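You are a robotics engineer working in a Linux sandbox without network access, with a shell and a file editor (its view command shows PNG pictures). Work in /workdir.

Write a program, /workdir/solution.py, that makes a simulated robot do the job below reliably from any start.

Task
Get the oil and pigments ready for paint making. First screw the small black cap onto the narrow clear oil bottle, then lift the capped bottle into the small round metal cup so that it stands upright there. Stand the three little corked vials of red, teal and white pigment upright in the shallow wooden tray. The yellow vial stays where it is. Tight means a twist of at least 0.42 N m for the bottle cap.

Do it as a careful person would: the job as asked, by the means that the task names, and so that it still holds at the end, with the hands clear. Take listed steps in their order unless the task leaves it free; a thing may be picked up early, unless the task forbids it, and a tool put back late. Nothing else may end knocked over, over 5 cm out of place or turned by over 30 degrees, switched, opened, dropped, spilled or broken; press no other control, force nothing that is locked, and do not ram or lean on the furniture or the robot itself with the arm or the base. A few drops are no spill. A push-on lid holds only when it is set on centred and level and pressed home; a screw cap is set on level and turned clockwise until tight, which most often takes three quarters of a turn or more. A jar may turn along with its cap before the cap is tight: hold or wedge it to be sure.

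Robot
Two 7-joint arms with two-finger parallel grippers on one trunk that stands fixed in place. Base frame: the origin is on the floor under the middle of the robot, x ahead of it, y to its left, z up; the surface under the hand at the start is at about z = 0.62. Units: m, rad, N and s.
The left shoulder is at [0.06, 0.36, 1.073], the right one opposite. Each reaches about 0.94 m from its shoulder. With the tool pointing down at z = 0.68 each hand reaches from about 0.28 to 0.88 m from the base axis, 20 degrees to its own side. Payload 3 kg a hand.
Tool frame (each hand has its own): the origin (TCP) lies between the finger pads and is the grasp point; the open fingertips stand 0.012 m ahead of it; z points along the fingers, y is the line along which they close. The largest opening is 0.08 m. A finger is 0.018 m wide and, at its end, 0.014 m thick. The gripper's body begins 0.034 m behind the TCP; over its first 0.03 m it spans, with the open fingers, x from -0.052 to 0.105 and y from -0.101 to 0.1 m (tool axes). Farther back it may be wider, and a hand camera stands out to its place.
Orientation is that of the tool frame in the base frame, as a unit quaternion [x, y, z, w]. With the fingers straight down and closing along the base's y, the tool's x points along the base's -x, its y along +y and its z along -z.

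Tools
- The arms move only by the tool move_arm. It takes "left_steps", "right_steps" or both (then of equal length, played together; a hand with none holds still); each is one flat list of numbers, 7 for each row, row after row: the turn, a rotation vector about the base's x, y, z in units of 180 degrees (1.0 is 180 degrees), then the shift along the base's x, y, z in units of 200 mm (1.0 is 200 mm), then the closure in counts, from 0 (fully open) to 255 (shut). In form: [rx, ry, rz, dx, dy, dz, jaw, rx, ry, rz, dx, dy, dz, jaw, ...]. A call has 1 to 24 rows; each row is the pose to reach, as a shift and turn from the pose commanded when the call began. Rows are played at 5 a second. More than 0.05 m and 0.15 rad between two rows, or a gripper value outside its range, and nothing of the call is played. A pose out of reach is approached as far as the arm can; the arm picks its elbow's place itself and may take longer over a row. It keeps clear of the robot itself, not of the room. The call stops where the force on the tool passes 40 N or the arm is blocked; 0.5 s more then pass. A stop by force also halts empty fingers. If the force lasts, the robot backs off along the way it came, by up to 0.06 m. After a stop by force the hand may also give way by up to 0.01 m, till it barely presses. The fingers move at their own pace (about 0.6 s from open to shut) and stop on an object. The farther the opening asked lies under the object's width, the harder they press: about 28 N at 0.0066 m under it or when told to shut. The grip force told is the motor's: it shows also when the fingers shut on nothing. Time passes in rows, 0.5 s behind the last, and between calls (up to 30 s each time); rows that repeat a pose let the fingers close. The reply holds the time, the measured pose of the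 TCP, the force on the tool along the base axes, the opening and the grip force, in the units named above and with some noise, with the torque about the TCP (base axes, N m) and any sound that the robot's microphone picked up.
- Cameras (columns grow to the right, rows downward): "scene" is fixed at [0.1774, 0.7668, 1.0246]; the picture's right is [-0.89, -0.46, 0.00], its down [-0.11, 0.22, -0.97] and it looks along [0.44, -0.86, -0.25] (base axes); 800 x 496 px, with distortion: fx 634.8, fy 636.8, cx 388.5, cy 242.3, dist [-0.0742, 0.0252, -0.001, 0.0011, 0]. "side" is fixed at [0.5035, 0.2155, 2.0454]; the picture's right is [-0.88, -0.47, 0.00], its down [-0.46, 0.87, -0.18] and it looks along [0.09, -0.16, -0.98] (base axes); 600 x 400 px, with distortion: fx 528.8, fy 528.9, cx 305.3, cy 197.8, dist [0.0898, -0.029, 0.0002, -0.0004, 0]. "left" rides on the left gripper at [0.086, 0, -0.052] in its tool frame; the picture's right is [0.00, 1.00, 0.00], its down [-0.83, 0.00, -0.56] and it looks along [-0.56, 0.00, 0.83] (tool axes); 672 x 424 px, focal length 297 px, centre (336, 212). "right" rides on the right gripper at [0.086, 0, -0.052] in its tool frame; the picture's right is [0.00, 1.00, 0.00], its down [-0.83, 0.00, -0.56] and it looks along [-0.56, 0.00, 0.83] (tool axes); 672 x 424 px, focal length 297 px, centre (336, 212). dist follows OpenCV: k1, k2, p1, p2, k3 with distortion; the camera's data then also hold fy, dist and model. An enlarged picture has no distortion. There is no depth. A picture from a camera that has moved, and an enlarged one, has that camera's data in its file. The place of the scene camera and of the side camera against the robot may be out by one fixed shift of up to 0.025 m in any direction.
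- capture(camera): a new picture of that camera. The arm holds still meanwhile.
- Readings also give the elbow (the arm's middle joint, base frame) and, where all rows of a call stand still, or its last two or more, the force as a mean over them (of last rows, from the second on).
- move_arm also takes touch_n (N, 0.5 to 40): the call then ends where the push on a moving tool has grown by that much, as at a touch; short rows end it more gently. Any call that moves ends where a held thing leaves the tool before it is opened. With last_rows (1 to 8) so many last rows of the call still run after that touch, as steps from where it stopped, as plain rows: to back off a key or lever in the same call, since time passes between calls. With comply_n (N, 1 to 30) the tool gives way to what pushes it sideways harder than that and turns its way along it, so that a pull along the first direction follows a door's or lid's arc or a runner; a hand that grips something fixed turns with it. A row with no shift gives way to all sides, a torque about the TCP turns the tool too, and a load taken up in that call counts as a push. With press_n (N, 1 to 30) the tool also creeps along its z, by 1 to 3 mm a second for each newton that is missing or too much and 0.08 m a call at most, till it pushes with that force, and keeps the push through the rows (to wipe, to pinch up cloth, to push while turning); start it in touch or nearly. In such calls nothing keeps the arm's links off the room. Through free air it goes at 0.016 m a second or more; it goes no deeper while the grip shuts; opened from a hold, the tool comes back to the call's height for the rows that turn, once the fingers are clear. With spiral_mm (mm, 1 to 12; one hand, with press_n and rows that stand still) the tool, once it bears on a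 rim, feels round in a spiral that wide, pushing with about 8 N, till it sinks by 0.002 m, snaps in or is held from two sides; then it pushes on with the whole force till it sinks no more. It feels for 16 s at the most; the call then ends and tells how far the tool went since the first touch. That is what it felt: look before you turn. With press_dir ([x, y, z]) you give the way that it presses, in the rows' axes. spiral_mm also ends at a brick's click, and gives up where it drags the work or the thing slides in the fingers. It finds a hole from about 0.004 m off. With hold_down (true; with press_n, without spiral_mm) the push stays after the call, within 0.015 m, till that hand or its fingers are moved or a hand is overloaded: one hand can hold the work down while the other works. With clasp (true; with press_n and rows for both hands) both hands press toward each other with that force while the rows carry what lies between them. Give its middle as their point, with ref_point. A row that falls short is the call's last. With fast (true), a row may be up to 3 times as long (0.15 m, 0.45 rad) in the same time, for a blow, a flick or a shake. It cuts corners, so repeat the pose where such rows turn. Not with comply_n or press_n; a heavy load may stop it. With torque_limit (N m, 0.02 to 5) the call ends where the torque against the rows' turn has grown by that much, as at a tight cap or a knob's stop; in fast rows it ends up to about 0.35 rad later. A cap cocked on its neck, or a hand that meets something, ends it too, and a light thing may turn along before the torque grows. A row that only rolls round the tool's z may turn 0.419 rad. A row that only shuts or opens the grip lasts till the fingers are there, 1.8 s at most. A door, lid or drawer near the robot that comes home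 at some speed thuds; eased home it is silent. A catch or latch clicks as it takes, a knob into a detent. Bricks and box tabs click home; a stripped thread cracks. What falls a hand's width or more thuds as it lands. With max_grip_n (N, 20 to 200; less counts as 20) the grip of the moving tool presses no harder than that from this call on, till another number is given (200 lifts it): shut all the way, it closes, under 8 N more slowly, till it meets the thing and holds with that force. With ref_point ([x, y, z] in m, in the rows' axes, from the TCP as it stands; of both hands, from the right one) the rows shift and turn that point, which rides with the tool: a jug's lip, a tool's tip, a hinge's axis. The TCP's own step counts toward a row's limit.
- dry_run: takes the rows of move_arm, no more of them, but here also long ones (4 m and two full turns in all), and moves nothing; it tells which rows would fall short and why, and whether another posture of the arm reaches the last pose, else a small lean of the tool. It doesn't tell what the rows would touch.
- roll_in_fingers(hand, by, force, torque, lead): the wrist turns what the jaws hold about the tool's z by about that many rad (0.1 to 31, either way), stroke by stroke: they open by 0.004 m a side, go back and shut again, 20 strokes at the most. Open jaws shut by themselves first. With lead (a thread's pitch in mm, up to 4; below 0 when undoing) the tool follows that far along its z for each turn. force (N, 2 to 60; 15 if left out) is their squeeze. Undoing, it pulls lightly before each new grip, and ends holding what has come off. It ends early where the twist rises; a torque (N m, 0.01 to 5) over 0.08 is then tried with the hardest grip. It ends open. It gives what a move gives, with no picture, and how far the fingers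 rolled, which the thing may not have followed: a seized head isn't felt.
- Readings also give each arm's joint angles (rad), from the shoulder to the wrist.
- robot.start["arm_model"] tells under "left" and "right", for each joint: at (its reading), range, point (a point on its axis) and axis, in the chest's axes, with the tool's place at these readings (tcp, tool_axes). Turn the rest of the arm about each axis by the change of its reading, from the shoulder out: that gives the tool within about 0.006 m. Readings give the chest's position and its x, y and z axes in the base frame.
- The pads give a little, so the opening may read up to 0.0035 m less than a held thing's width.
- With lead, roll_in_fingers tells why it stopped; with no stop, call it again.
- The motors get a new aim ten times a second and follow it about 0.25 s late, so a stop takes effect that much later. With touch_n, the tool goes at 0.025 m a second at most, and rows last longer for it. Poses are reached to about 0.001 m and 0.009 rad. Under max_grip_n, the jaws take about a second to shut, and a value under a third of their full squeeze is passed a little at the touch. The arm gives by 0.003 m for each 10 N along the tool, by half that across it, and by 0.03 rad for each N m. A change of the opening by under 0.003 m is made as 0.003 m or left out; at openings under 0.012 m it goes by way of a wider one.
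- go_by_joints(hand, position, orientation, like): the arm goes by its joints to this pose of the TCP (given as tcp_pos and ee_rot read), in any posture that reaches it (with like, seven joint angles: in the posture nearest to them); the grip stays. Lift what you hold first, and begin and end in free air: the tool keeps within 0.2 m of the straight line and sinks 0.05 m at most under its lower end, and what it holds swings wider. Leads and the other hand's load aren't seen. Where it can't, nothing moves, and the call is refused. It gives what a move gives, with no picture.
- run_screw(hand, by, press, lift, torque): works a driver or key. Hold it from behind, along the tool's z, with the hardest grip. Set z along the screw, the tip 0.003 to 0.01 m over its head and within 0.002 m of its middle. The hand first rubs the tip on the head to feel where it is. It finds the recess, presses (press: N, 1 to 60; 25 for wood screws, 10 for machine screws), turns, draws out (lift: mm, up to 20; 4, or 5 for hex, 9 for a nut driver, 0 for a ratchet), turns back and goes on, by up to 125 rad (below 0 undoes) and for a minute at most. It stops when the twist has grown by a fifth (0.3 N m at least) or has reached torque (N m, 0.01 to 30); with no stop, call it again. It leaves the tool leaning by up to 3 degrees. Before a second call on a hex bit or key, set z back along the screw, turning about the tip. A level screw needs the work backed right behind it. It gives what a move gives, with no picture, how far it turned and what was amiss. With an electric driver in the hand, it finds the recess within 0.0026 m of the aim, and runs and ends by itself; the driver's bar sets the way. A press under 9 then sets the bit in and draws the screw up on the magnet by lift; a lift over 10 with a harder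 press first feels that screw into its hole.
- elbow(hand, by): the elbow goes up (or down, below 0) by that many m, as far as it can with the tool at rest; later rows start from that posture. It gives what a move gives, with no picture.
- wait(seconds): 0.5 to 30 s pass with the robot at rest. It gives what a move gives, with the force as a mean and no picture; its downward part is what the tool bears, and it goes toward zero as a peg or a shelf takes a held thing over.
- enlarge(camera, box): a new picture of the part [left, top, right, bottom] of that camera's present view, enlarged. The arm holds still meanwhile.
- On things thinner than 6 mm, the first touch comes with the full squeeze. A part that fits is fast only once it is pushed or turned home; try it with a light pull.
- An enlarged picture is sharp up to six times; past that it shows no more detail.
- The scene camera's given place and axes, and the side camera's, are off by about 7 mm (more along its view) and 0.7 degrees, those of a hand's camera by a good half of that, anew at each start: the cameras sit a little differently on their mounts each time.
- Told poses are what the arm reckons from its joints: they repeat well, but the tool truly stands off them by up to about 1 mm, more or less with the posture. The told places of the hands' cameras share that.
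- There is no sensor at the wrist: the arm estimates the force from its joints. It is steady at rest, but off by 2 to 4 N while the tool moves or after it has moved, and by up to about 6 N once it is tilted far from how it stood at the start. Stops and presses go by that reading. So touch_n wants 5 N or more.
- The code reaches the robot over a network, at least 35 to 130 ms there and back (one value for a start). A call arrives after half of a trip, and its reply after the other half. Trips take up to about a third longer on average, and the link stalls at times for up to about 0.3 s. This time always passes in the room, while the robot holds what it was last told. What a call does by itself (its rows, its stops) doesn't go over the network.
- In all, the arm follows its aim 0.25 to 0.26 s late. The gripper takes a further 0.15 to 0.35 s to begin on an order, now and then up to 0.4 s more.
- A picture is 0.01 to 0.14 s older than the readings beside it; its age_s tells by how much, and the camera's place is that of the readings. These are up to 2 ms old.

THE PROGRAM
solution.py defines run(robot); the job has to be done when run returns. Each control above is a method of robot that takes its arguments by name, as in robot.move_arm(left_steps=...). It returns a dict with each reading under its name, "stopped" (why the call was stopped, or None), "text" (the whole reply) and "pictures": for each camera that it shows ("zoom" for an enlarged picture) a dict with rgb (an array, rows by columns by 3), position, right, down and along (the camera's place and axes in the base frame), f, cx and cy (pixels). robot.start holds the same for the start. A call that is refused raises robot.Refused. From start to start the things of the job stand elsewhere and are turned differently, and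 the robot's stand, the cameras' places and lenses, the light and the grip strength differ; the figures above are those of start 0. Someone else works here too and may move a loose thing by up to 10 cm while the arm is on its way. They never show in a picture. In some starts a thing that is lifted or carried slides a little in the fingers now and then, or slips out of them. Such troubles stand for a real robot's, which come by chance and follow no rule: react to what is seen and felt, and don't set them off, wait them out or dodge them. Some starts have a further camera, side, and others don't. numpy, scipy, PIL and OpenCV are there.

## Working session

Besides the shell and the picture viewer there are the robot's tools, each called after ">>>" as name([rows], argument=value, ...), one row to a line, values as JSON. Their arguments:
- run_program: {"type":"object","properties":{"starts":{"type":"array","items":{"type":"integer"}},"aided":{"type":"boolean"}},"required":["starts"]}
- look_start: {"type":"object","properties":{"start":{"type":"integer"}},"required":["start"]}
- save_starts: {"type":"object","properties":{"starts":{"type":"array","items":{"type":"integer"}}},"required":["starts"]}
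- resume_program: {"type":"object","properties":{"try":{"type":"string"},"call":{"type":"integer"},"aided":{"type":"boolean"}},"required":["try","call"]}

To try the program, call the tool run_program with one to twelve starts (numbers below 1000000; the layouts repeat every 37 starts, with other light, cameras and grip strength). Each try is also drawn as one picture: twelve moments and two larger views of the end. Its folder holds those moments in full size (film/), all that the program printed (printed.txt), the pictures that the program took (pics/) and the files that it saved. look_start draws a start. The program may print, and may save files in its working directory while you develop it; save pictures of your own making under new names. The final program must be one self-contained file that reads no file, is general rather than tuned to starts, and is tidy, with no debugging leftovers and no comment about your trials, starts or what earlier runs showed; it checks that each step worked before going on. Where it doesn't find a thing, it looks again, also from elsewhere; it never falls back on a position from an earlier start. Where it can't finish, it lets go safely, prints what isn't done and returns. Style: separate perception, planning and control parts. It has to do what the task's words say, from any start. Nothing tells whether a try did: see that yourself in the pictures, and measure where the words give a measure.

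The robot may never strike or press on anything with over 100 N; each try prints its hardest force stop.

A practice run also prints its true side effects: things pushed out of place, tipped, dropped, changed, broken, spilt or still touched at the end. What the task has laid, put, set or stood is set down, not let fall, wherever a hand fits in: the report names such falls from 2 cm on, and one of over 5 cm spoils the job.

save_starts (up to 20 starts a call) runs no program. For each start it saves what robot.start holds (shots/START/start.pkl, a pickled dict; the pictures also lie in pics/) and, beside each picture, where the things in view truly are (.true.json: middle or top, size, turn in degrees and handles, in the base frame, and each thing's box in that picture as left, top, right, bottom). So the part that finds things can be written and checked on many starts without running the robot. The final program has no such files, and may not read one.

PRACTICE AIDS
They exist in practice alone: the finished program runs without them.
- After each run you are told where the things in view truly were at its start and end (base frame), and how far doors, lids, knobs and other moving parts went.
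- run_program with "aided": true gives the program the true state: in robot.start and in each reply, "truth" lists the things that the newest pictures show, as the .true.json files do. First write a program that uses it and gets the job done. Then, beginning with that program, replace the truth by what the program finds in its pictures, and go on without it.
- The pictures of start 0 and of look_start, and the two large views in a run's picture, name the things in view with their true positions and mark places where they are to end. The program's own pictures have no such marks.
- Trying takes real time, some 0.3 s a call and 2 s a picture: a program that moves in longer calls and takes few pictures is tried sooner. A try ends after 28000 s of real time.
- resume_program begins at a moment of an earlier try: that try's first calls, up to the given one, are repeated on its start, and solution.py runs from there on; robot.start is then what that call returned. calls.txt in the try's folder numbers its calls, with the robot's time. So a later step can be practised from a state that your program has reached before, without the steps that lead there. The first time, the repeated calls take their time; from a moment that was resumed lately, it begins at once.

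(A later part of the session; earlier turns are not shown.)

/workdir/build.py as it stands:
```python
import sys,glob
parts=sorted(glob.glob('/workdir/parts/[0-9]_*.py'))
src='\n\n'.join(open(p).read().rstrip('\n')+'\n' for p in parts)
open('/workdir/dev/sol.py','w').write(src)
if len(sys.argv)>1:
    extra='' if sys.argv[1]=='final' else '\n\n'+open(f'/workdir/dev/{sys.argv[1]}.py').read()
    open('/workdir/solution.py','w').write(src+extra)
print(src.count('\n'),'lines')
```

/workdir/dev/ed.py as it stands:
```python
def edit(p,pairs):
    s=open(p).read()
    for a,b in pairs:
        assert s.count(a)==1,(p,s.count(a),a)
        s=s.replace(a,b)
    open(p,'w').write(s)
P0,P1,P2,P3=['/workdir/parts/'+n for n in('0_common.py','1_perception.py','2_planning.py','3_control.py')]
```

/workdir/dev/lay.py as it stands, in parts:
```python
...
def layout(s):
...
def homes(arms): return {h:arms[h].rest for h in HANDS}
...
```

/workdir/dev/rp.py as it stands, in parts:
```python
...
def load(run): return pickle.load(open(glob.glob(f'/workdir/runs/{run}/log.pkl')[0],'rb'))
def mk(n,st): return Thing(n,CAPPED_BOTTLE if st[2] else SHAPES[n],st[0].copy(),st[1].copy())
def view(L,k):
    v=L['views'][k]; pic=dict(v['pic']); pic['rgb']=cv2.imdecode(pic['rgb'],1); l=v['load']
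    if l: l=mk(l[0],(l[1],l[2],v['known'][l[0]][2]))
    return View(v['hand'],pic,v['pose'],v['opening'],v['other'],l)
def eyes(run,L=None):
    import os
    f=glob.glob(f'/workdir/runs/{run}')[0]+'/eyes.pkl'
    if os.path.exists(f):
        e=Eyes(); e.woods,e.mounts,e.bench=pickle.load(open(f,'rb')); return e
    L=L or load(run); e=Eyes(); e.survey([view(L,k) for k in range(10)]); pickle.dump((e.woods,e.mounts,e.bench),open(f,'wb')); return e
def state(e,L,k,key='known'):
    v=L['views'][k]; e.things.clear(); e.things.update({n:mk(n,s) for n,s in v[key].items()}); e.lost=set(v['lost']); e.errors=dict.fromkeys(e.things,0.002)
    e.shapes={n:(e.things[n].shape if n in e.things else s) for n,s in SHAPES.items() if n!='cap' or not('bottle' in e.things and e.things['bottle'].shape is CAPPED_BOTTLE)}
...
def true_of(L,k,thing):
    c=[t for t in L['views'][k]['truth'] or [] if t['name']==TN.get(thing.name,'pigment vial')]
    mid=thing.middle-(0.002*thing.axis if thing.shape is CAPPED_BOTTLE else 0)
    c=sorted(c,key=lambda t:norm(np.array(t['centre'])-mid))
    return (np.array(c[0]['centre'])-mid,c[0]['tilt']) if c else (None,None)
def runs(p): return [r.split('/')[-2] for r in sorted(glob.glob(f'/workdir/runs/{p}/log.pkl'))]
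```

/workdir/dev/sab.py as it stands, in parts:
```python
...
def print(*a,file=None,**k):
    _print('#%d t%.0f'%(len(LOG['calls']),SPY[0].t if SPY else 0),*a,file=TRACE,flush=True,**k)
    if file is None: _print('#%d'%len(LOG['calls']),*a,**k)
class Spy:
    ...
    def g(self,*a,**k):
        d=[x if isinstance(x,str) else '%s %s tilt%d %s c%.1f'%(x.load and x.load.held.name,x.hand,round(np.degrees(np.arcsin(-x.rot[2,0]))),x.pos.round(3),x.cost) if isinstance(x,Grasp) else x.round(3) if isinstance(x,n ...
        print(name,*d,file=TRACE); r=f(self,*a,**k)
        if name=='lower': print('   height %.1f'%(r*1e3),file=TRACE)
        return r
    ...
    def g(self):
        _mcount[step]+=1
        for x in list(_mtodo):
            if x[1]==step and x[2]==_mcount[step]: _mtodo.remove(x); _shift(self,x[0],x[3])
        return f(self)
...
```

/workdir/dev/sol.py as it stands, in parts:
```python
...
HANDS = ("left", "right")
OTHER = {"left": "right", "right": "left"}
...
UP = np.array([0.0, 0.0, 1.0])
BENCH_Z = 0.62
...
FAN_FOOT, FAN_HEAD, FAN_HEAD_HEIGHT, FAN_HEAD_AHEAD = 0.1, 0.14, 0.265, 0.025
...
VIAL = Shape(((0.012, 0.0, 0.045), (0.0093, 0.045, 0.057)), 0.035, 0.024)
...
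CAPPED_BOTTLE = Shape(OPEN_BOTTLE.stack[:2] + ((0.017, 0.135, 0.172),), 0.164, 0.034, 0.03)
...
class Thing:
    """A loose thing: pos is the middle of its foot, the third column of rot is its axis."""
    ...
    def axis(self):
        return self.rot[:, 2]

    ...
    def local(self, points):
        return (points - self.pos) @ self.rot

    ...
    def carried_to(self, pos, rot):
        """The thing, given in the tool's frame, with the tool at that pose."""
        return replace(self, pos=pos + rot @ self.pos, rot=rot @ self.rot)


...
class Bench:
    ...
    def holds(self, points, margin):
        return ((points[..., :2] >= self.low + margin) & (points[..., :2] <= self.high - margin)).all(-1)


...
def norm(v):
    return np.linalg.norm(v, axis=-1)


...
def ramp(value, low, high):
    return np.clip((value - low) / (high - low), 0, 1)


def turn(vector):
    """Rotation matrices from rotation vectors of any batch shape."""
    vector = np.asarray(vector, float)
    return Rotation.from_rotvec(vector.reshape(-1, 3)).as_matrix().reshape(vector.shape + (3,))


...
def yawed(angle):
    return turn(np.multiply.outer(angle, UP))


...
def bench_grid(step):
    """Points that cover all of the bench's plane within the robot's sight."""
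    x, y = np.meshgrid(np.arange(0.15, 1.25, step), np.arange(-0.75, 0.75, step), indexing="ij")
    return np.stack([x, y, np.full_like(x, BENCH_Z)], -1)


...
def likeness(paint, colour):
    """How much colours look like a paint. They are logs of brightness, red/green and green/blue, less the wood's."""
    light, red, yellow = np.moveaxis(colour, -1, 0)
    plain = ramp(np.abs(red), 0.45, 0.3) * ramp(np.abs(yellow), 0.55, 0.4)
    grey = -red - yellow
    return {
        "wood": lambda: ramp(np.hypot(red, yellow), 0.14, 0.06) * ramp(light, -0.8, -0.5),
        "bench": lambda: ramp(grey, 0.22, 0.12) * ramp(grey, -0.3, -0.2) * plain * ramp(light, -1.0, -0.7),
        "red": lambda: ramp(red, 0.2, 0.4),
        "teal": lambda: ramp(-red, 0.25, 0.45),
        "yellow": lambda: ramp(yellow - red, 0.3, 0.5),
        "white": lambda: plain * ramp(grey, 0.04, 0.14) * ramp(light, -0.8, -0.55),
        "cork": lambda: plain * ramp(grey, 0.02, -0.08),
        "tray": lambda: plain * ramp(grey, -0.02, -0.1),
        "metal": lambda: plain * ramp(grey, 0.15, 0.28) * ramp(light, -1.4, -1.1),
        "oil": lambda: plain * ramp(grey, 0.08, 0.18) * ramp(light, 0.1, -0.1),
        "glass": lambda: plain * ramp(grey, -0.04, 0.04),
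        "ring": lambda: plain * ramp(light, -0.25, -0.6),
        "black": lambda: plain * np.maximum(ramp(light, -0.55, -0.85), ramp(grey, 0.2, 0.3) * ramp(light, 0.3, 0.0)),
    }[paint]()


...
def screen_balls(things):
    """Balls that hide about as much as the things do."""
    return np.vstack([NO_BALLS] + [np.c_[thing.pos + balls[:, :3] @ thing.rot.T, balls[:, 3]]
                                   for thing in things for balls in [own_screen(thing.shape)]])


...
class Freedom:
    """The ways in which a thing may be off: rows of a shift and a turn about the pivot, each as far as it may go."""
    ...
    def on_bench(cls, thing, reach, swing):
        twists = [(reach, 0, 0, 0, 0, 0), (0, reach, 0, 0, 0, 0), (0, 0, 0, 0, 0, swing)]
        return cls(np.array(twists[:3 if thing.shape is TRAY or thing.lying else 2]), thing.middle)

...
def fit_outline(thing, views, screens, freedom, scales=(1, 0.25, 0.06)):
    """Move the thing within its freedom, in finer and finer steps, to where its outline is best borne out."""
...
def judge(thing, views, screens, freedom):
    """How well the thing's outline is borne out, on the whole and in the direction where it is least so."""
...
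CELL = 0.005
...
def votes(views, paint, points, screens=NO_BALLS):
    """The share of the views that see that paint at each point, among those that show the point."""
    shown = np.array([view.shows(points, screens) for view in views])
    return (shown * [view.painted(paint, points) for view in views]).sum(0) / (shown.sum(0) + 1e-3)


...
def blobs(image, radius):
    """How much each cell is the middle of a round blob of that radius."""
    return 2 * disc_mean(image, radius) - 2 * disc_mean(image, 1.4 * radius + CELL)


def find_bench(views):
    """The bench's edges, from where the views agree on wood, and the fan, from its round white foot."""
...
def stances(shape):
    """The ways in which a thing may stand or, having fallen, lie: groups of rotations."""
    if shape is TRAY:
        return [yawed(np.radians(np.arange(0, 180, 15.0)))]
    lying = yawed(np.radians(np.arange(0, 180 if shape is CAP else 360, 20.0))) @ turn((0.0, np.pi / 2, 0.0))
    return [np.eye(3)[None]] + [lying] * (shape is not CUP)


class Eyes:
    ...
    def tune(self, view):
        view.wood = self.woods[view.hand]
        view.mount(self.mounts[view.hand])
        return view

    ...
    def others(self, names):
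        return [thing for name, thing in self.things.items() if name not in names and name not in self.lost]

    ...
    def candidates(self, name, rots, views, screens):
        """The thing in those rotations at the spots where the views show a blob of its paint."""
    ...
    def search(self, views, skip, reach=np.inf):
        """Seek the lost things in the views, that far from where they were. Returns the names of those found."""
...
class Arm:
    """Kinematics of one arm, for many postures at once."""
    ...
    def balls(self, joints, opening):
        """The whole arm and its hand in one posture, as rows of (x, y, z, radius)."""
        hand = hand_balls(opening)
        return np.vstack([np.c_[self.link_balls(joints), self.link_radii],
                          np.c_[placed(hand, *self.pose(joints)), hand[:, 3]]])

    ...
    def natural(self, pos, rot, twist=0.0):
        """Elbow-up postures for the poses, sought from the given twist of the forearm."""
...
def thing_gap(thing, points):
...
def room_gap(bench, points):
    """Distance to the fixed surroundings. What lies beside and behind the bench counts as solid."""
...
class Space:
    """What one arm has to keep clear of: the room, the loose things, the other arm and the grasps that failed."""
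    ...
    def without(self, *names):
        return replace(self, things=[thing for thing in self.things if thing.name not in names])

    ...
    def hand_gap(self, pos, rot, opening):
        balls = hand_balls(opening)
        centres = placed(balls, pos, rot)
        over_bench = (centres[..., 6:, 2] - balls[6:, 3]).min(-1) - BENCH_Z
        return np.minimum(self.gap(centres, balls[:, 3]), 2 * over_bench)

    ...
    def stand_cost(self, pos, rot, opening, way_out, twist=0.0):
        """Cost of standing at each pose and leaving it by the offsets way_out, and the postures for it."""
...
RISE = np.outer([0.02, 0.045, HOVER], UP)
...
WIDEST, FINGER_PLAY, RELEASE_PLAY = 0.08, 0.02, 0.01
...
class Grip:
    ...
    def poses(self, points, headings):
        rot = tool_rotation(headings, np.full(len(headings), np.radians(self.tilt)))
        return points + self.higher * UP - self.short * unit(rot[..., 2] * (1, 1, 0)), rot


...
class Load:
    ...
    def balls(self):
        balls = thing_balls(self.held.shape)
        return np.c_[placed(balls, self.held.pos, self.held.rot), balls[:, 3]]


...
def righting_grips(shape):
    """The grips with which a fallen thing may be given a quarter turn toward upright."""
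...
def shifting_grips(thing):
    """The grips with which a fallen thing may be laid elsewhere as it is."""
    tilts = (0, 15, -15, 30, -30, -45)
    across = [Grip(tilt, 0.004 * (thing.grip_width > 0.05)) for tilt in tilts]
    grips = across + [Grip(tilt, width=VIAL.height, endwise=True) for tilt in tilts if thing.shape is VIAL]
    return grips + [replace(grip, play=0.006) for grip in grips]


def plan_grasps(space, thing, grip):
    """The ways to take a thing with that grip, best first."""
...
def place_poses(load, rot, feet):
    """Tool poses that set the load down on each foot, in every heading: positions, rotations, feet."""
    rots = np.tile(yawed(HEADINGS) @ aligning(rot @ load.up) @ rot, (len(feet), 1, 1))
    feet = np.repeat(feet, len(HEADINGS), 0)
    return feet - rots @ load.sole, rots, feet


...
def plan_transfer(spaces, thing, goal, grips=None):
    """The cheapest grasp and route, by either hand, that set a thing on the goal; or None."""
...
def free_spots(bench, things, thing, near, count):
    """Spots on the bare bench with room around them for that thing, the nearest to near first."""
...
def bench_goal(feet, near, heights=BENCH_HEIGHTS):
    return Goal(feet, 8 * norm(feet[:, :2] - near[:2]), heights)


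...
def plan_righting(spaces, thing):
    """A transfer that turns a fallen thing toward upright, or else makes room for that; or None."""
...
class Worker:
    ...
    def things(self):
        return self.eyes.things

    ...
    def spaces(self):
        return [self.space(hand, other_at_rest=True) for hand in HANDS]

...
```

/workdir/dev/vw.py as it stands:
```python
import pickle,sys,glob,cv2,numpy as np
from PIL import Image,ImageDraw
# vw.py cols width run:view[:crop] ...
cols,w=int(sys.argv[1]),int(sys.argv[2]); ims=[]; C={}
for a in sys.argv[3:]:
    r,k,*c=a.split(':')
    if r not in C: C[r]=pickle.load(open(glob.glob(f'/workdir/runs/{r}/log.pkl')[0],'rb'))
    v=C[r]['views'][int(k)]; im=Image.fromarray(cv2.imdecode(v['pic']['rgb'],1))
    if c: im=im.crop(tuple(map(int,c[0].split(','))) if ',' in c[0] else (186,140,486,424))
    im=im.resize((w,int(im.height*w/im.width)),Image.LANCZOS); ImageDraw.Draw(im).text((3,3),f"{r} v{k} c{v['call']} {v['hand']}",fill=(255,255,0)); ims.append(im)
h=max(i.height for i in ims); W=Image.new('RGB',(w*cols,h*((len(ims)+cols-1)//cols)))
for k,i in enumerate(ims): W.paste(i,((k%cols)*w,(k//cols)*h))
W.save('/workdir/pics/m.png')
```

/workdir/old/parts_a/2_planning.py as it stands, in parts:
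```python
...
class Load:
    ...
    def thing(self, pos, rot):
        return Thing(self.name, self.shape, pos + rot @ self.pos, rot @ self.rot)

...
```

```bash
cd /workdir && python3 dev/vw.py 3 600 028_start18:68 028_start18:69 028_start18:81 028_start18:85 028_start18:86 028_start21:27 028_start19:63 028_start19:64 028_start19:65; cd dev; export OMP_NUM_THREADS=1 OPENBLAS_NUM_THREADS=1; python3 - <<'E'
from rp import *
L=load('028_start18')
for k in range(66,91):
    v=L['views'][k]; t=mk('red',v['known']['red']); tr=mk('tray',v['known']['tray'])
    c=[x for x in v['truth'] if x['name']=='pigment vial' and x['tilt']>30]
    print(k,v['call'],v['hand'],t.middle,t.axis,tr.local(t.middle),tr.rot.T@t.axis,[(x['centre'],x['tilt'],x.get('turn')) for x in c])
E
```

```text
66 238 left [ 0.709 -0.116  0.637] [-0.752 -0.659  0.   ] [0.024 0.028 0.017] [-0.881  0.473  0.   ] [([0.721, -0.121, 0.636], 90, None)]
67 243 left [ 0.71  -0.116  0.637] [-0.751 -0.661  0.   ] [0.024 0.028 0.017] [-0.883  0.47   0.   ] [([0.719, -0.122, 0.636], 90, None)]
68 244 right [ 0.71  -0.116  0.637] [-0.751 -0.661  0.   ] [0.024 0.028 0.017] [-0.883  0.47   0.   ] [([0.719, -0.122, 0.636], 90, None)]
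69 248 right [ 0.709 -0.116  0.637] [-0.751 -0.66   0.   ] [0.025 0.028 0.017] [-0.883  0.47   0.   ] [([0.719, -0.122, 0.636], 90, None)]
70 249 left [ 0.709 -0.116  0.637] [-0.751 -0.66   0.   ] [0.024 0.028 0.017] [-0.882  0.471  0.   ] [([0.719, -0.122, 0.636], 90, None)]
71 254 left [ 0.71  -0.115  0.637] [-0.752 -0.659  0.   ] [0.024 0.028 0.017] [-0.882  0.471  0.   ] [([0.718, -0.122, 0.636], 90, None)]
72 255 right [ 0.71  -0.115  0.637] [-0.752 -0.66   0.   ] [0.025 0.028 0.017] [-0.882  0.471  0.   ] [([0.718, -0.122, 0.636], 90, None)]
73 259 right [ 0.709 -0.115  0.637] [-0.751 -0.66   0.   ] [0.025 0.029 0.017] [-0.882  0.471  0.   ] [([0.718, -0.122, 0.636], 90, None)]
74 260 left [ 0.709 -0.115  0.637] [-0.751 -0.66   0.   ] [0.024 0.028 0.017] [-0.882  0.471  0.   ] [([0.718, -0.122, 0.636], 90, None)]
75 265 left [ 0.709 -0.115  0.637] [-0.751 -0.66   0.   ] [0.025 0.028 0.017] [-0.883  0.47   0.   ] [([0.718, -0.123, 0.636], 90, None)]
76 266 right [ 0.709 -0.115  0.637] [-0.751 -0.661  0.   ] [0.025 0.028 0.017] [-0.883  0.47   0.   ] [([0.718, -0.123, 0.636], 90, None)]
77 270 right [ 0.709 -0.115  0.637] [-0.75  -0.661  0.   ] [0.025 0.029 0.017] [-0.883  0.47   0.   ] [([0.718, -0.123, 0.636], 90, None)]
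78 271 left [ 0.709 -0.115  0.637] [-0.75  -0.661  0.   ] [0.025 0.028 0.017] [-0.883  0.47   0.   ] [([0.718, -0.123, 0.636], 90, None)]
79 276 left [ 0.709 -0.115  0.637] [-0.751 -0.66   0.   ] [0.025 0.028 0.017] [-0.882  0.471  0.   ] [([0.718, -0.123, 0.636], 90, None)]
80 277 right [ 0.709 -0.115  0.637] [-0.751 -0.66   0.   ] [0.025 0.028 0.017] [-0.882  0.471  0.   ] [([0.718, -0.123, 0.636], 90, None)]
81 281 right [ 0.708 -0.115  0.637] [-0.751 -0.661  0.   ] [0.025 0.029 0.017] [-0.882  0.471  0.   ] [([0.718, -0.123, 0.636], 90, None)]
82 282 left [ 0.708 -0.115  0.637] [-0.751 -0.661  0.   ] [0.025 0.028 0.017] [-0.882  0.472  0.   ] [([0.718, -0.123, 0.636], 90, None)]
83 285 left [ 0.718 -0.121  0.637] [ 0.137 -0.991  0.   ] [0.022 0.017 0.017] [-0.88  -0.475  0.   ] [([0.718, -0.123, 0.636], 90, None)]
84 286 right [ 0.718 -0.121  0.637] [ 0.137 -0.991  0.   ] [0.022 0.018 0.017] [-0.88  -0.475  0.   ] [([0.718, -0.123, 0.636], 90, None)]
85 291 right [ 0.718 -0.121  0.637] [ 0.134 -0.991  0.   ] [0.022 0.018 0.017] [-0.882 -0.472  0.   ] [([0.718, -0.123, 0.636], 90, None)]
86 293 right [ 0.717 -0.122  0.637] [ 0.111 -0.994  0.   ] [0.023 0.02  0.017] [-0.893 -0.45   0.   ] [([0.718, -0.123, 0.636], 90, None)]
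87 301 left [ 0.716 -0.123  0.637] [ 0.135 -0.991  0.   ] [0.022 0.02  0.017] [-0.882 -0.471  0.   ] [([0.715, -0.115, 0.636], 90, None)]
88 302 right [ 0.716 -0.123  0.637] [ 0.135 -0.991  0.   ] [0.022 0.02  0.017] [-0.882 -0.471  0.   ] [([0.715, -0.115, 0.636], 90, None)]
89 303 left [ 0.707 -0.103  0.637] [-0.465  0.886  0.   ] [0.037 0.036 0.017] [0.668 0.745 0.   ] [([0.715, -0.115, 0.636], 90, None)]
90 304 right [ 0.707 -0.103  0.637] [-0.465  0.886  0.   ] [0.037 0.036 0.017] [0.668 0.744 0.   ] [([0.715, -0.115, 0.636], 90, None)]
```

View /workdir/pics/m.png

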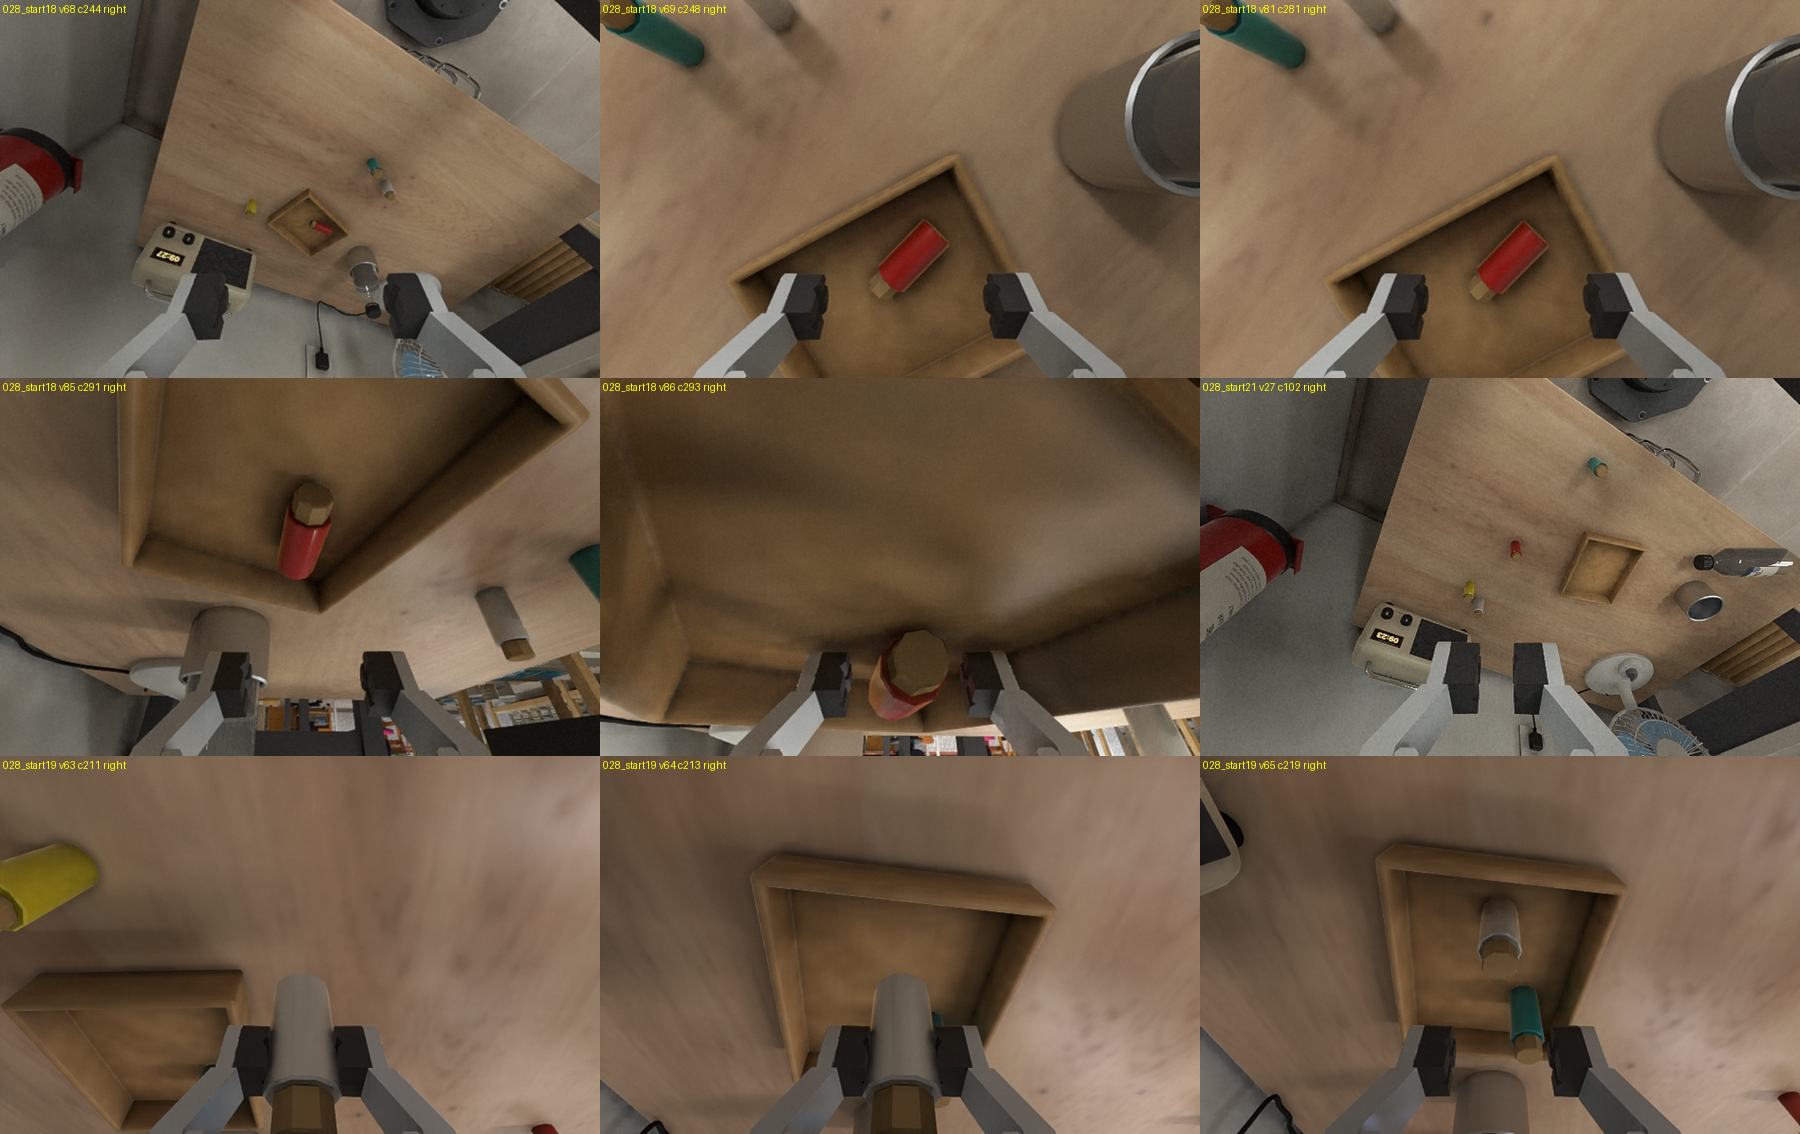

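```bash
cd /workdir/dev; export OMP_NUM_THREADS=1 OPENBLAS_NUM_THREADS=1; python3 - <<'E'
from rp import *
L=load('028_start18'); e=eyes('028_start18',L)
good=mk('red',L['views'][85]['known']['red'])
for ks in ([55],[55,56],[68],[69],[73],[81],[81,82]):
    vs=[e.tune(view(L,k)) for k in ks]; state(e,L,max(ks[0],57)); t=e.things['red']; state(e,L,ks[0]); sc=screen_balls(e.others({'red'}))
    f=fit_outline(t,vs,sc,Freedom.on_bench(t,0.012,0.1)); g=fit_outline(good,vs,sc,Freedom.on_bench(good,0.012,0.1))
    print(ks,[v.hand for v in vs],'believed %.2f %.2f %.4f'%(f.score,f.shown,f.error),'true %.2f %.2f %.4f'%(g.score,g.shown,g.error),g.thing.middle,g.thing.axis)
    e.lost.add('red'); r=e.search(vs,(),0.15); print('    search',r,e.things['red'].middle,e.things['red'].axis)
    c=e.candidates('red',stances(VIAL)[1],vs,sc); print('    spots',np.unique(np.array([x.pos+0.024*x.axis for x in c]).round(3),axis=0))
    rough=[fit_outline(x,vs,sc,Freedom.on_bench(x,0.019,0.2),(1,)) for x in c]
    print('    ',[(round(np.degrees(np.arctan2(x.thing.axis[1],x.thing.axis[0]))),round(x.score,2),round(x.shown,2)) for x in sorted(rough,key=lambda f:-f.score*min(f.shown,1))[:6]])
E
```

```text
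[55] ['left'] believed 0.62 0.84 0.0036 true 0.40 0.62 0.0057 [ 0.723 -0.123  0.637] [ 0.105 -0.995  0.   ]
    search {'red'} [ 0.717 -0.118  0.637] [-0.773 -0.634  0.   ]
    spots [[ 0.73  -0.105  0.637]]
     [(-140, np.float64(0.62), 0.82), (63, np.float64(0.71), 0.67), (22, np.float64(0.51), 0.85), (42, np.float64(0.55), 0.76), (78, np.float64(0.59), 0.62), (95, np.float64(0.56), 0.63)]
[55, 56] ['left', 'right'] believed 0.53 1.43 0.0021 true 0.54 1.05 0.0030 [ 0.724 -0.123  0.637] [ 0.109 -0.994  0.   ]
    search {'red'} [ 0.719 -0.121  0.637] [-0.426 -0.905  0.   ]
    spots [[ 0.72  -0.13   0.637]
 [ 0.73  -0.105  0.637]]
     [(-117, np.float64(0.82), 0.98), (-118, np.float64(0.66), 1.21), (60, np.float64(0.61), 1.53), (98, np.float64(0.54), 1.45), (-138, np.float64(0.54), 1.43), (42, np.float64(0.52), 1.63)]
[68] ['right'] believed 0.51 0.80 0.0037 true 0.73 0.87 0.0025 [ 0.717 -0.122  0.637] [ 0.103 -0.995  0.   ]
    search {'red'} [ 0.718 -0.122  0.637] [ 0.107 -0.994  0.   ]
    spots [[ 0.72  -0.12   0.637]
 [ 0.725 -0.095  0.637]]
     [(102, np.float64(0.74), 0.96), (98, np.float64(0.65), 0.96), (-82, np.float64(0.71), 0.87), (-97, np.float64(0.73), 0.85), (120, np.float64(0.61), 0.94), (120, np.float64(0.58), 0.94)]
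[69] ['right'] believed 0.21 0.94 0.0010 true 0.52 0.96 0.0007 [ 0.717 -0.121  0.637] [ 0.117 -0.993  0.   ]
    search set() [ 0.709 -0.116  0.637] [-0.751 -0.66   0.   ]
    spots [[ 0.72  -0.13   0.637]
 [ 0.72  -0.105  0.637]]
     [(-98, np.float64(0.53), 0.96), (-98, np.float64(0.51), 0.96), (-80, np.float64(0.5), 0.96), (100, np.float64(0.51), 0.87), (97, np.float64(0.49), 0.87), (-82, np.float64(0.42), 0.96)]
[73] ['right'] believed 0.27 0.94 0.0009 true 0.50 0.96 0.0007 [ 0.718 -0.121  0.637] [ 0.14 -0.99  0.  ]
    search set() [ 0.709 -0.115  0.637] [-0.751 -0.66   0.   ]
    spots [[ 0.72  -0.13   0.637]
 [ 0.72  -0.105  0.637]]
     [(-82, np.float64(0.49), 0.96), (-98, np.float64(0.47), 0.96), (-98, np.float64(0.46), 0.96), (98, np.float64(0.49), 0.87), (63, np.float64(0.41), 0.94), (98, np.float64(0.45), 0.87)]
[81] ['right'] believed 0.19 0.94 0.0010 true 0.54 0.96 0.0006 [ 0.718 -0.121  0.637] [ 0.132 -0.991  0.   ]
    search set() [ 0.708 -0.115  0.637] [-0.751 -0.661  0.   ]
    spots [[ 0.72  -0.13   0.637]
 [ 0.72  -0.105  0.637]]
     [(-82, np.float64(0.5), 0.96), (-98, np.float64(0.44), 0.96), (100, np.float64(0.49), 0.87), (-97, np.float64(0.43), 0.96), (82, np.float64(0.45), 0.88), (-117, np.float64(0.39), 0.95)]
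[81, 82] ['right', 'left'] believed 0.23 1.77 0.0009 true 0.54 1.60 0.0006 [ 0.717 -0.122  0.637] [ 0.124 -0.992  0.   ]
    search {'red'} [ 0.718 -0.121  0.637] [ 0.137 -0.991  0.   ]
    spots [[ 0.72  -0.13   0.637]
 [ 0.72  -0.105  0.637]]
     [(100, np.float64(0.48), 1.53), (98, np.float64(0.48), 1.55), (-82, np.float64(0.46), 1.62), (-98, np.float64(0.45), 1.64), (82, np.float64(0.42), 1.56), (62, np.float64(0.41), 1.67)]
```

```bash
cd /workdir/dev; export OMP_NUM_THREADS=1 OPENBLAS_NUM_THREADS=1; cat > t7.py <<'E'
# white vial: scores present / displaced under several paints
from rp import *
import sol
old=sol.likeness; P={}
def lk(paint,colour):
    if paint=='white' and P.get('r'):
        light,red,yellow=np.moveaxis(colour,-1,0); plain=ramp(np.abs(red),0.45,0.3)*ramp(np.abs(yellow),0.55,0.4)
        return plain*ramp(-red-yellow,*P['r'])*ramp(light,*P['l'])
    return old(paint,colour)
sol.likeness=lk
opts=[((0.04,.14),(-.8,-.55)),((0.0,.1),(-.8,-.55)),((-.04,.06),(-.8,-.55)),((-.1,0.02),(-.8,-.55)),((0.04,.14),(-1.1,-.8)),((-.04,.06),(-1.1,-.8))]
rng=np.random.default_rng(0); out=[]
for r in runs(sys.argv[1]):
    L=load(r); e=eyes(r,L)
    for k in range(10,len(L['views'])):
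        V=L['views'][k]
        if 'white' in V['carried'] or 'white' in V['lost'] and 'white' not in V.get('seen',()): continue
        state(e,L,k); t=e.things['white']; v=e.tune(view(L,k))
        if V['truth'] and (true_of(L,k,t)[0] is None or norm(true_of(L,k,t)[0])>0.008): continue
        sc=screen_balls(e.others({'white',*V['carried']})+[v.load]*bool(v.load))
        if judge(t,[v],sc,Freedom.on_bench(t,0.012,0.1)).shown<0.6: continue
        f=replace(t,pos=t.pos+yawed(rng.uniform(0,6.3))[:,0]*rng.uniform(.04,.07)); row=[]
        for P['r'],P['l'] in opts:
            a,b=(fit_outline(x,[v],sc,Freedom.on_bench(x,0.012,0.1)) for x in (t,f)); row.append((a.score,b.score if b.shown>.6 else np.nan,norm(a.thing.pos-t.pos)))
        out.append((r,k,norm(v.origin-t.middle),t.pos[2]>0.622,np.array(row)))
pickle.dump(out,open(f'/tmp/t7_{sys.argv[2]}.pkl','wb'))
E
python3 t7.py '023*' a & python3 t7.py '02[58]*' b; wait; python3 - <<'E'
import pickle,glob,numpy as np
np.set_printoptions(precision=2,suppress=True,linewidth=200)
R=[x for f in glob.glob('/tmp/t7_*.pkl') for x in pickle.load(open(f,'rb'))]
for near in (True,False):
  for tray in (True,False):
    A=np.array([x[4] for x in R if (x[2]<.25)==near and x[3]==tray]); print('near',near,'tray',tray,len(A))
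    print('  present min',A[:,:,0].min(0),'p10',np.percentile(A[:,:,0],10,axis=0),'n<.38',(A[:,:,0]<.38).sum(0),'shift p90 mm',np.percentile(A[:,:,2],90,axis=0)*1e3)
    print('  absent  max',np.nanmax(A[:,:,1],0),'p90',np.nanpercentile(A[:,:,1],90,axis=0),'n>.2',(A[:,:,1]>.2).sum(0),'n>.38',(A[:,:,1]>.38).sum(0))
E
```

```text
near True tray True 52
  present min [0.37 0.38 0.39 0.39 0.39 0.44] p10 [0.42 0.43 0.45 0.51 0.47 0.49] n<.38 [3 1 0 0 0 0] shift p90 mm [1.99 1.99 1.91 1.93 1.99 1.72]
  absent  max [0.37 0.37 0.37 0.37 0.39 0.39] p90 [0.16 0.16 0.15 0.16 0.16 0.15] n>.2 [1 1 1 3 1 1] n>.38 [0 0 0 0 1 1]
near True tray False 47
  present min [0.57 0.59 0.58 0.5  0.6  0.61] p10 [0.63 0.64 0.6  0.55 0.68 0.62] n<.38 [0 0 0 0 0 0] shift p90 mm [1.58 1.59 1.59 1.49 1.43 1.51]
  absent  max [0.1  0.08 0.14 0.19 0.1  0.14] p90 [0.07 0.07 0.1  0.14 0.07 0.1 ] n>.2 [0 0 0 0 0 0] n>.38 [0 0 0 0 0 0]
near False tray True 65
  present min [0.38 0.48 0.53 0.55 0.38 0.55] p10 [0.54 0.57 0.61 0.62 0.62 0.69] n<.38 [0 0 0 0 0 0] shift p90 mm [2.71 2.68 2.8  2.96 2.71 2.8 ]
  absent  max [0.3  0.3  0.31 0.32 0.36 0.38] p90 [0.22 0.23 0.25 0.26 0.23 0.26] n>.2 [ 8  9  9 10  8 10] n>.38 [0 0 0 0 0 1]
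near False tray False 150
  present min [0.46 0.52 0.5  0.51 0.46 0.5 ] p10 [0.69 0.67 0.62 0.59 0.69 0.62] n<.38 [0 0 0 0 0 0] shift p90 mm [1.74 1.75 1.81 1.91 1.74 1.79]
  absent  max [0.3  0.3  0.27 0.27 0.3  0.27] p90 [0.08 0.11 0.13 0.17 0.08 0.13] n>.2 [4 5 4 7 4 4] n>.38 [0 0 0 0 0 0]
```

```bash
cd /workdir/dev; export OMP_NUM_THREADS=1 OPENBLAS_NUM_THREADS=1; cat lay.py; python3 - <<'E'
from rp import *
L=load('028_start21'); e=eyes('028_start21',L); state(e,L,28); st=L['start']
arms={h:Arm(st,h) for h in HANDS}
sp=[Space(arms[h],arms[h].rest,e.bench,list(e.things.values()),arms[OTHER[h]].balls(arms[OTHER[h]].rest,WIDEST)) for h in HANDS]
b=e.things['bottle']; print(b.pos,b.axis,e.bench)
for s in sp:
    for g in righting_grips(b.shape)+shifting_grips(b)[:6]:
        G=plan_grasps(s,b,g); print(s.arm.hand,g.tilt,g.swing,[round(x.cost,1) for x in G],end=' | ')
        al=np.arctan2(b.axis[1],b.axis[0])+np.array([0,np.pi]); pos,rot=g.poses(b.grip_point,al); print(s.without('bottle').hand_gap(pos,rot,.08).round(3),s.arm.natural(pos,rot)[1])
E
```

```text
import sys; sys.path[:0]=['/workdir','/workdir/dev']
import os,pickle,time,numpy as np
from sol import *
from tools_lay2 import things as _things
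np.set_printoptions(precision=3,suppress=True,linewidth=200)
def true_bench(sh):
    return Bench(np.array([0.358,-0.528])+sh,np.array([1.075,0.468])+sh,np.array([0.880,0.265])+sh,((np.array([0.922,-0.492])+sh,np.array([1.085,-0.22])+sh),))
def layout(s):
    st=pickle.load(open(f'/workdir/shots/{s}/start.pkl','rb')); T={}; vs=list(VIALS)
    full=[k for k in (s+37,s+74) if os.path.exists(f'/workdir/shots/{k}')]+[s]
    th={}
    for k in full: th.update(_things(k))
    for t in th.values():
        n={'bottle cap':'cap','linseed oil bottle':'bottle','medium cup':'cup','pigment vial':'v','vial tray':'tray'}.get(t['name'])
        if n=='v': n='yellow' if t['yaw']==0 and 'yellow' not in T else vs.pop(0)
        if n: T[n]=Thing(n,SHAPES[n],np.array([*t['centre'][:2],BENCH_Z]),yawed(np.radians(t['yaw'])))
    if 'cap' not in T: T['cap']=Thing('cap',CAP,T['yellow'].pos+[-0.18,0.36,0])
    return st,T,true_bench(T['cap'].pos[:2]-[0.61,0.06])
def homes(arms): return {h:arms[h].rest for h in HANDS}
def spaces(arms,T,B,q): return [Space(arms[h],q[h],B,list(T.values()),arms[OTHER[h]].balls(q[OTHER[h]],0.08)) for h in HANDS]
def tilt_of(R): return round(np.degrees(np.arcsin(-R[2,0])))
[0.335 0.297 0.652] [ 0.499 -0.867  0.   ] Bench(low=array([ 0.31 , -0.475]), high=array([1.02 , 0.515]), fan=None, clutter=((array([0.72, 0.2 ]), array([1.03, 0.46])), (array([ 0.875, -0.44 ]), array([ 1.03 , -0.175]))))
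left 0 -90 [np.float64(3.0)] | [0.016 0.016] [ True  True]
left 0 0.0 [np.float64(1.0), np.float64(3.0)] | [0.016 0.016] [ True  True]
left 15 0.0 [np.float64(3.3)] | [0.025 0.008] [False  True]
left -15 0.0 [np.float64(2.0)] | [0.008 0.025] [ True False]
left 30 0.0 [] | [ 0.033 -0.   ] [False  True]
left -30 0.0 [] | [-0.     0.033] [ True False]
left -45 0.0 [] | [-0.009  0.036] [ True False]
right 0 -90 [] | [0.016 0.016] [ True  True]
right 0 0.0 [] | [0.016 0.016] [ True  True]
right 15 0.0 [np.float64(1.9)] | [0.025 0.008] [ True  True]
right -15 0.0 [np.float64(2.6)] | [0.008 0.025] [ True  True]
right 30 0.0 [] | [ 0.033 -0.   ] [ True  True]
right -30 0.0 [] | [-0.     0.033] [ True  True]
right -45 0.0 [] | [-0.009  0.036] [ True False]
```

```bash
cd /workdir/dev; export OMP_NUM_THREADS=1 OPENBLAS_NUM_THREADS=1; cat > t8.py <<'E'
from rp import *
import sol
for r in runs(sys.argv[1]):
    L=load(r); e=eyes(r,L); vs=[e.tune(view(L,k)) for k in range(10)]
    grid=bench_grid(CELL); b=find_bench(vs); o=''
    w=votes(vs,'white',grid+0.01*UP); feet=blobs(w,FAN_FOOT)*b.holds(grid,FAN_FOOT/2); p=grid[np.unravel_index(feet.argmax(),feet.shape)][:2]
    far=feet*(norm(grid[...,:2]-p)>0.12)
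    print(r,'%.2f second %.2f'%(feet.max(),far.max()),p-b.low,b.high-b.low,len(e.bench.clutter),flush=True)
    if feet.max()<0.55: cv2.imwrite(f'/workdir/pics/w_{r}.png',cv2.resize(np.uint8(255*w),None,fx=2,fy=2))
E
python3 t8.py '02[35]*' > /tmp/a.txt & python3 t8.py '02[78]*' > /tmp/b.txt; wait; cat /tmp/a.txt /tmp/b.txt; ls ../pics/w_*
```

```text
023_start101 0.77 second 0.26 [0.52 0.79] [0.71  0.995] 1
023_start102 0.73 second 0.19 [0.525 0.79 ] [0.715 0.99 ] 1
023_start103 0.72 second 0.21 [0.53 0.79] [0.715 0.995] 2
023_start104 0.79 second 0.22 [0.52 0.79] [0.71  0.995] 2
023_start105 0.75 second 0.21 [0.52 0.79] [0.71  0.995] 1
023_start106 0.77 second 0.21 [0.52 0.79] [0.715 0.99 ] 3
023_start107 0.76 second 0.18 [0.525 0.79 ] [0.715 0.99 ] 1
023_start108 0.78 second 0.22 [0.52  0.795] [0.715 0.995] 1
023_start109 0.71 second 0.22 [0.52 0.79] [0.71 0.99] 2
023_start110 0.75 second 0.25 [0.52 0.79] [0.71  0.995] 2
023_start111 0.77 second 0.25 [0.52 0.79] [0.715 0.995] 2
023_start112 0.72 second 0.19 [0.515 0.79 ] [0.71  0.995] 3
025_start103 0.72 second 0.21 [0.53  0.795] [0.715 1.   ] 2
025_start104 0.78 second 0.22 [0.52 0.79] [0.715 0.995] 3
025_start105 0.75 second 0.21 [0.52 0.79] [0.71  0.995] 1
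025_start14 0.78 second 0.20 [0.52 0.79] [0.715 0.995] 2
027_start0 0.77 second 0.26 [0.52  0.795] [0.715 0.995] 3
027_start1 0.75 second 0.19 [0.52  0.795] [0.715 0.995] 3
027_start2 0.77 second 0.17 [0.52 0.79] [0.715 0.995] 2
027_start3 0.77 second 0.17 [0.52 0.79] [0.71 0.99] 3
027_start7 0.77 second 0.28 [0.52  0.795] [0.715 0.995] 1
027_start9 0.80 second 0.27 [0.52 0.79] [0.715 0.99 ] 1
028_start1 0.75 second 0.19 [0.52  0.795] [0.715 0.995] 2
028_start10 0.78 second 0.20 [0.52 0.79] [0.715 0.99 ] 2
028_start18 0.76 second 0.22 [0.52 0.79] [0.71 0.99] 2
028_start19 0.78 second 0.21 [0.52  0.795] [0.715 0.995] 2
028_start20 0.78 second 0.23 [0.52 0.79] [0.71 0.99] 2
028_start21 0.74 second 0.17 [0.52 0.79] [0.71 0.99] 2
028_start22 0.78 second 0.19 [0.52  0.795] [0.71  0.995] 2
028_start3 0.77 second 0.17 [0.52 0.79] [0.715 0.99 ] 2ls: cannot access '../pics/w_*': No such file or directory
```

```bash
cd /workdir; export OMP_NUM_THREADS=1 OPENBLAS_NUM_THREADS=1; rm runs/02[3578]*/eyes.pkl; python3 - <<'E'
import sys; sys.path.insert(0,'/workdir/dev')
from ed import *
edit(P1,[('"white": lambda: plain * ramp(grey, 0.04, 0.14) * ramp(light, -0.8, -0.55),','"white": lambda: plain * ramp(grey, 0.03, 0.12) * ramp(light, -1.1, -0.8),')])
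E
python3 build.py; cd dev; python3 t8.py '02[35]*' > /tmp/a.txt & python3 t8.py '02[78]*' > /tmp/b.txt; wait; cat /tmp/a.txt /tmp/b.txt | awk '{printf "%s/%s:%s ",$2,$4,$NF}'; echo; python3 - <<'E'
from rp import *
L=load('028_start21'); e=eyes('028_start21',L); state(e,L,28); st=L['start']
arms={h:Arm(st,h) for h in HANDS}
sp=[Space(arms[h],arms[h].rest,e.bench,list(e.things.values()),arms[OTHER[h]].balls(arms[OTHER[h]].rest,WIDEST)) for h in HANDS]
b=e.things['bottle']; print(b.pos,b.axis,e.bench)
centre=np.array([0.58,np.clip(b.pos[1],-.15,.15),BENCH_Z])
near,handy=(free_spots(e.bench,sp[0].things,b,s,60)[::6] for s in (b.pos,centre)); print(near,handy)
g=plan_grasps(sp[0],b,righting_grips(b.shape)[0])[0]; l=g.load; s=sp[0].without('bottle')
pos,rot,feet=place_poses(l,g.rot,np.vstack([near,handy]))
for tw in (0,1.8,-1.8):
    c,_=s.stand_cost(pos,rot,l.width+RELEASE_PLAY,RISE,tw); print(tw,np.isfinite(c).reshape(20,24).sum(1),c.min())
print(plan_transfer(sp,b,bench_goal(handy,centre),shifting_grips(b)) is not None)
E
```

```text
2027 lines
0.76/0.28:1 0.71/0.23:1 0.72/0.22:2 0.78/0.25:2 0.74/0.21:1 0.77/0.24:3 0.75/0.20:1 0.77/0.25:1 0.70/0.23:2 0.74/0.25:2 0.77/0.28:2 0.71/0.22:3 0.72/0.22:2 0.78/0.25:2 0.75/0.21:1 0.78/0.23:2 0.76/0.28:3 0.74/0.22:3 0.76/0.22:2 0.76/0.21:3 0.76/0.30:1 0.80/0.30:1 0.74/0.22:3 0.77/0.25:2 0.75/0.26:2 0.78/0.25:1 0.78/0.25:2 0.73/0.20:2 0.77/0.25:1 0.76/0.21:2 
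[0.335 0.297 0.652] [ 0.499 -0.867  0.   ] Bench(low=array([ 0.31 , -0.475]), high=array([1.02 , 0.515]), fan=array([0.83 , 0.315]), clutter=((array([ 0.875, -0.44 ]), array([ 1.03 , -0.175])), (array([0.935, 0.3  ]), array([1.03, 0.46]))))
[[0.382 0.287 0.62 ]
 [0.412 0.347 0.62 ]
 [0.442 0.377 0.62 ]
 [0.442 0.407 0.62 ]
 [0.442 0.437 0.62 ]
 [0.502 0.407 0.62 ]
 [0.532 0.407 0.62 ]
 [0.592 0.287 0.62 ]
 [0.592 0.407 0.62 ]
 [0.622 0.347 0.62 ]] [[0.592 0.167 0.62 ]
 [0.652 0.197 0.62 ]
 [0.682 0.197 0.62 ]
 [0.592 0.287 0.62 ]
 [0.652 0.287 0.62 ]
 [0.412 0.137 0.62 ]
 [0.742 0.047 0.62 ]
 [0.382 0.167 0.62 ]
 [0.742 0.017 0.62 ]
 [0.802 0.137 0.62 ]]
0 [0 0 0 0 0 0 0 0 1 0 0 0 0 0 0 0 0 0 0 0] 2.732431811502294
1.8 [0 0 0 0 0 0 2 0 3 1 0 0 0 0 1 0 1 0 1 0] 0.34390614615061016
-1.8 [0 0 0 1 2 1 3 0 2 0 0 0 0 0 0 2 0 2 0 0] 0.5077486525663596
True
```

```bash
cd /workdir/dev; export OMP_NUM_THREADS=1 OPENBLAS_NUM_THREADS=1; cat > t9.py <<'E'
# lying capped bottle near the cup: how often is there a righting plan?
from lay import *
import sol
mode=sys.argv[1]
if 'tw' in mode:
    old=Space.stand_cost
    def sc(self,pos,rot,opening,way_out,twist=0.0):
        c,p=old(self,pos,rot,opening,way_out,twist)
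        if abs(rot[0,2,2])<0.3:
            for tw in (1.8,-1.8):
                c2,p2=old(self,pos,rot,opening,way_out,tw); b=c2<c; c[b]=c2[b]; p[b]=p2[b]
        return c,p
    Space.stand_cost=sc
res=[]
for s in range(0,37,2):
    rng=np.random.default_rng(s); st,T,B=layout(s); arms={h:Arm(st,h) for h in HANDS}; q=homes(arms); del T['cap'],T['bottle']
    for _ in range(999):
        a=rng.uniform(0,6.28); d=yawed(a)[:,0]; mid=T['cup'].pos+d*rng.uniform(.08,.18)+UP*.032; R=yawed(a+rng.normal(0,.8))@turn((0,np.pi/2,0))
        b=Thing('bottle',CAPPED_BOTTLE,mid-R[:,2]*.086,R); P=b.pos+np.outer(np.linspace(0,.17,8),b.axis)
        if B.holds(P,.03).all() and room_gap(B,P).min()>.035 and min(thing_gap(t,P).min() for t in T.values())>.035 and np.abs(T['tray'].local(mid)[:2]).max()>.09 and mid[0]<T['cup'].pos[0]+.03: break
    T['bottle']=b; t=time.time(); o=''
    for step in range(3):
        p=plan_righting(spaces(arms,T,B,q),T['bottle'])
        if not p: o+=' NONE'; break
        l=p[0].load; rot=p[1].rot[-1]; T[l.held.name]=l.held.carried_to(p[1].foot-rot@l.sole,rot); o+=' %s %s %.1f'%(l.held.name,p[0].hand[0],p[1].cost)
        if T['bottle'].upright: break
    res.append(T['bottle'].upright); print(s,mid[:2],b.axis[:2].round(1),o,'%.0fs'%(time.time()-t),flush=True)
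print(sum(res),len(res))
E
timeout 560 python3 t9.py plain > /tmp/a.txt & timeout 560 python3 t9.py tw > /tmp/b.txt; wait; paste /tmp/a.txt <(cut -d']' -f3 /tmp/b.txt)
```

```text
0 [0.53  0.057] [-0.9 -0.5]  bottle l 1.7 1s	  bottle l 1.5 2s
2 [0.785 0.182] [-0.9 -0.5]  NONE 0s	  NONE 0s
4 [0.69  0.088] [-0.9  0.4]  bottle r 1.9 bottle l 2.4 24s	  bottle r 1.7 bottle l 4.5 20s
6 [0.766 0.175] [-0.6  0.8]  NONE 0s	  NONE 0s
8 [0.667 0.183] [-0.9 -0.4]  bottle l 6.7 1s	  bottle l 6.0 1s
10 [0.658 0.063] [-0.9 -0.5]  bottle r 2.6 2s	  bottle r 1.9 2s
12 [0.684 0.233] [-0.6  0.8]  NONE 0s	  NONE 0s
14 [ 0.669 -0.063] [ 0.8 -0.6]  bottle r 2.9 4s	  bottle r 2.8 6s
16 [0.744 0.141] [0. 1.]  bottle l 5.7 bottle l 2.1 7s	  bottle l 5.7 bottle l 2.1 9s
18 [0.647 0.128] [-1.   0.1]  bottle r 1.5 bottle l 2.6 6s	  bottle r 1.5 bottle r 2.2 9s
20 [0.757 0.188] [0.6 0.8]  NONE 0s	  NONE 0s
22 [0.751 0.121] [-0.8  0.6]  NONE 0s	  NONE 0s
24 [0.765 0.15 ] [0.2 1. ]  bottle l 4.1 bottle l 6.9 34s	  bottle l 2.5 bottle r 3.2 9s
26 [0.776 0.154] [-0.8  0.5]  NONE 0s	  NONE 0s
28 [0.657 0.067] [-0.9 -0.5]  bottle r 4.9 2s	  bottle r 4.4 3s
30 [0.612 0.372] [0.8 0.6]  bottle l 1.2 bottle l 3.0 14s	  bottle l 1.4 bottle l 3.3 54s
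32 [0.568 0.158] [0.8 0.5]  bottle l 3.5 2s	  bottle l 3.5 6s
34 [0.733 0.189] [-1.  0.]  NONE 0s	  NONE 0s
36 [ 0.781 -0.164] [ 0.7 -0.8]  bottle r 7.5 1s	  bottle r 6.9 1s
12 19	12 19
```

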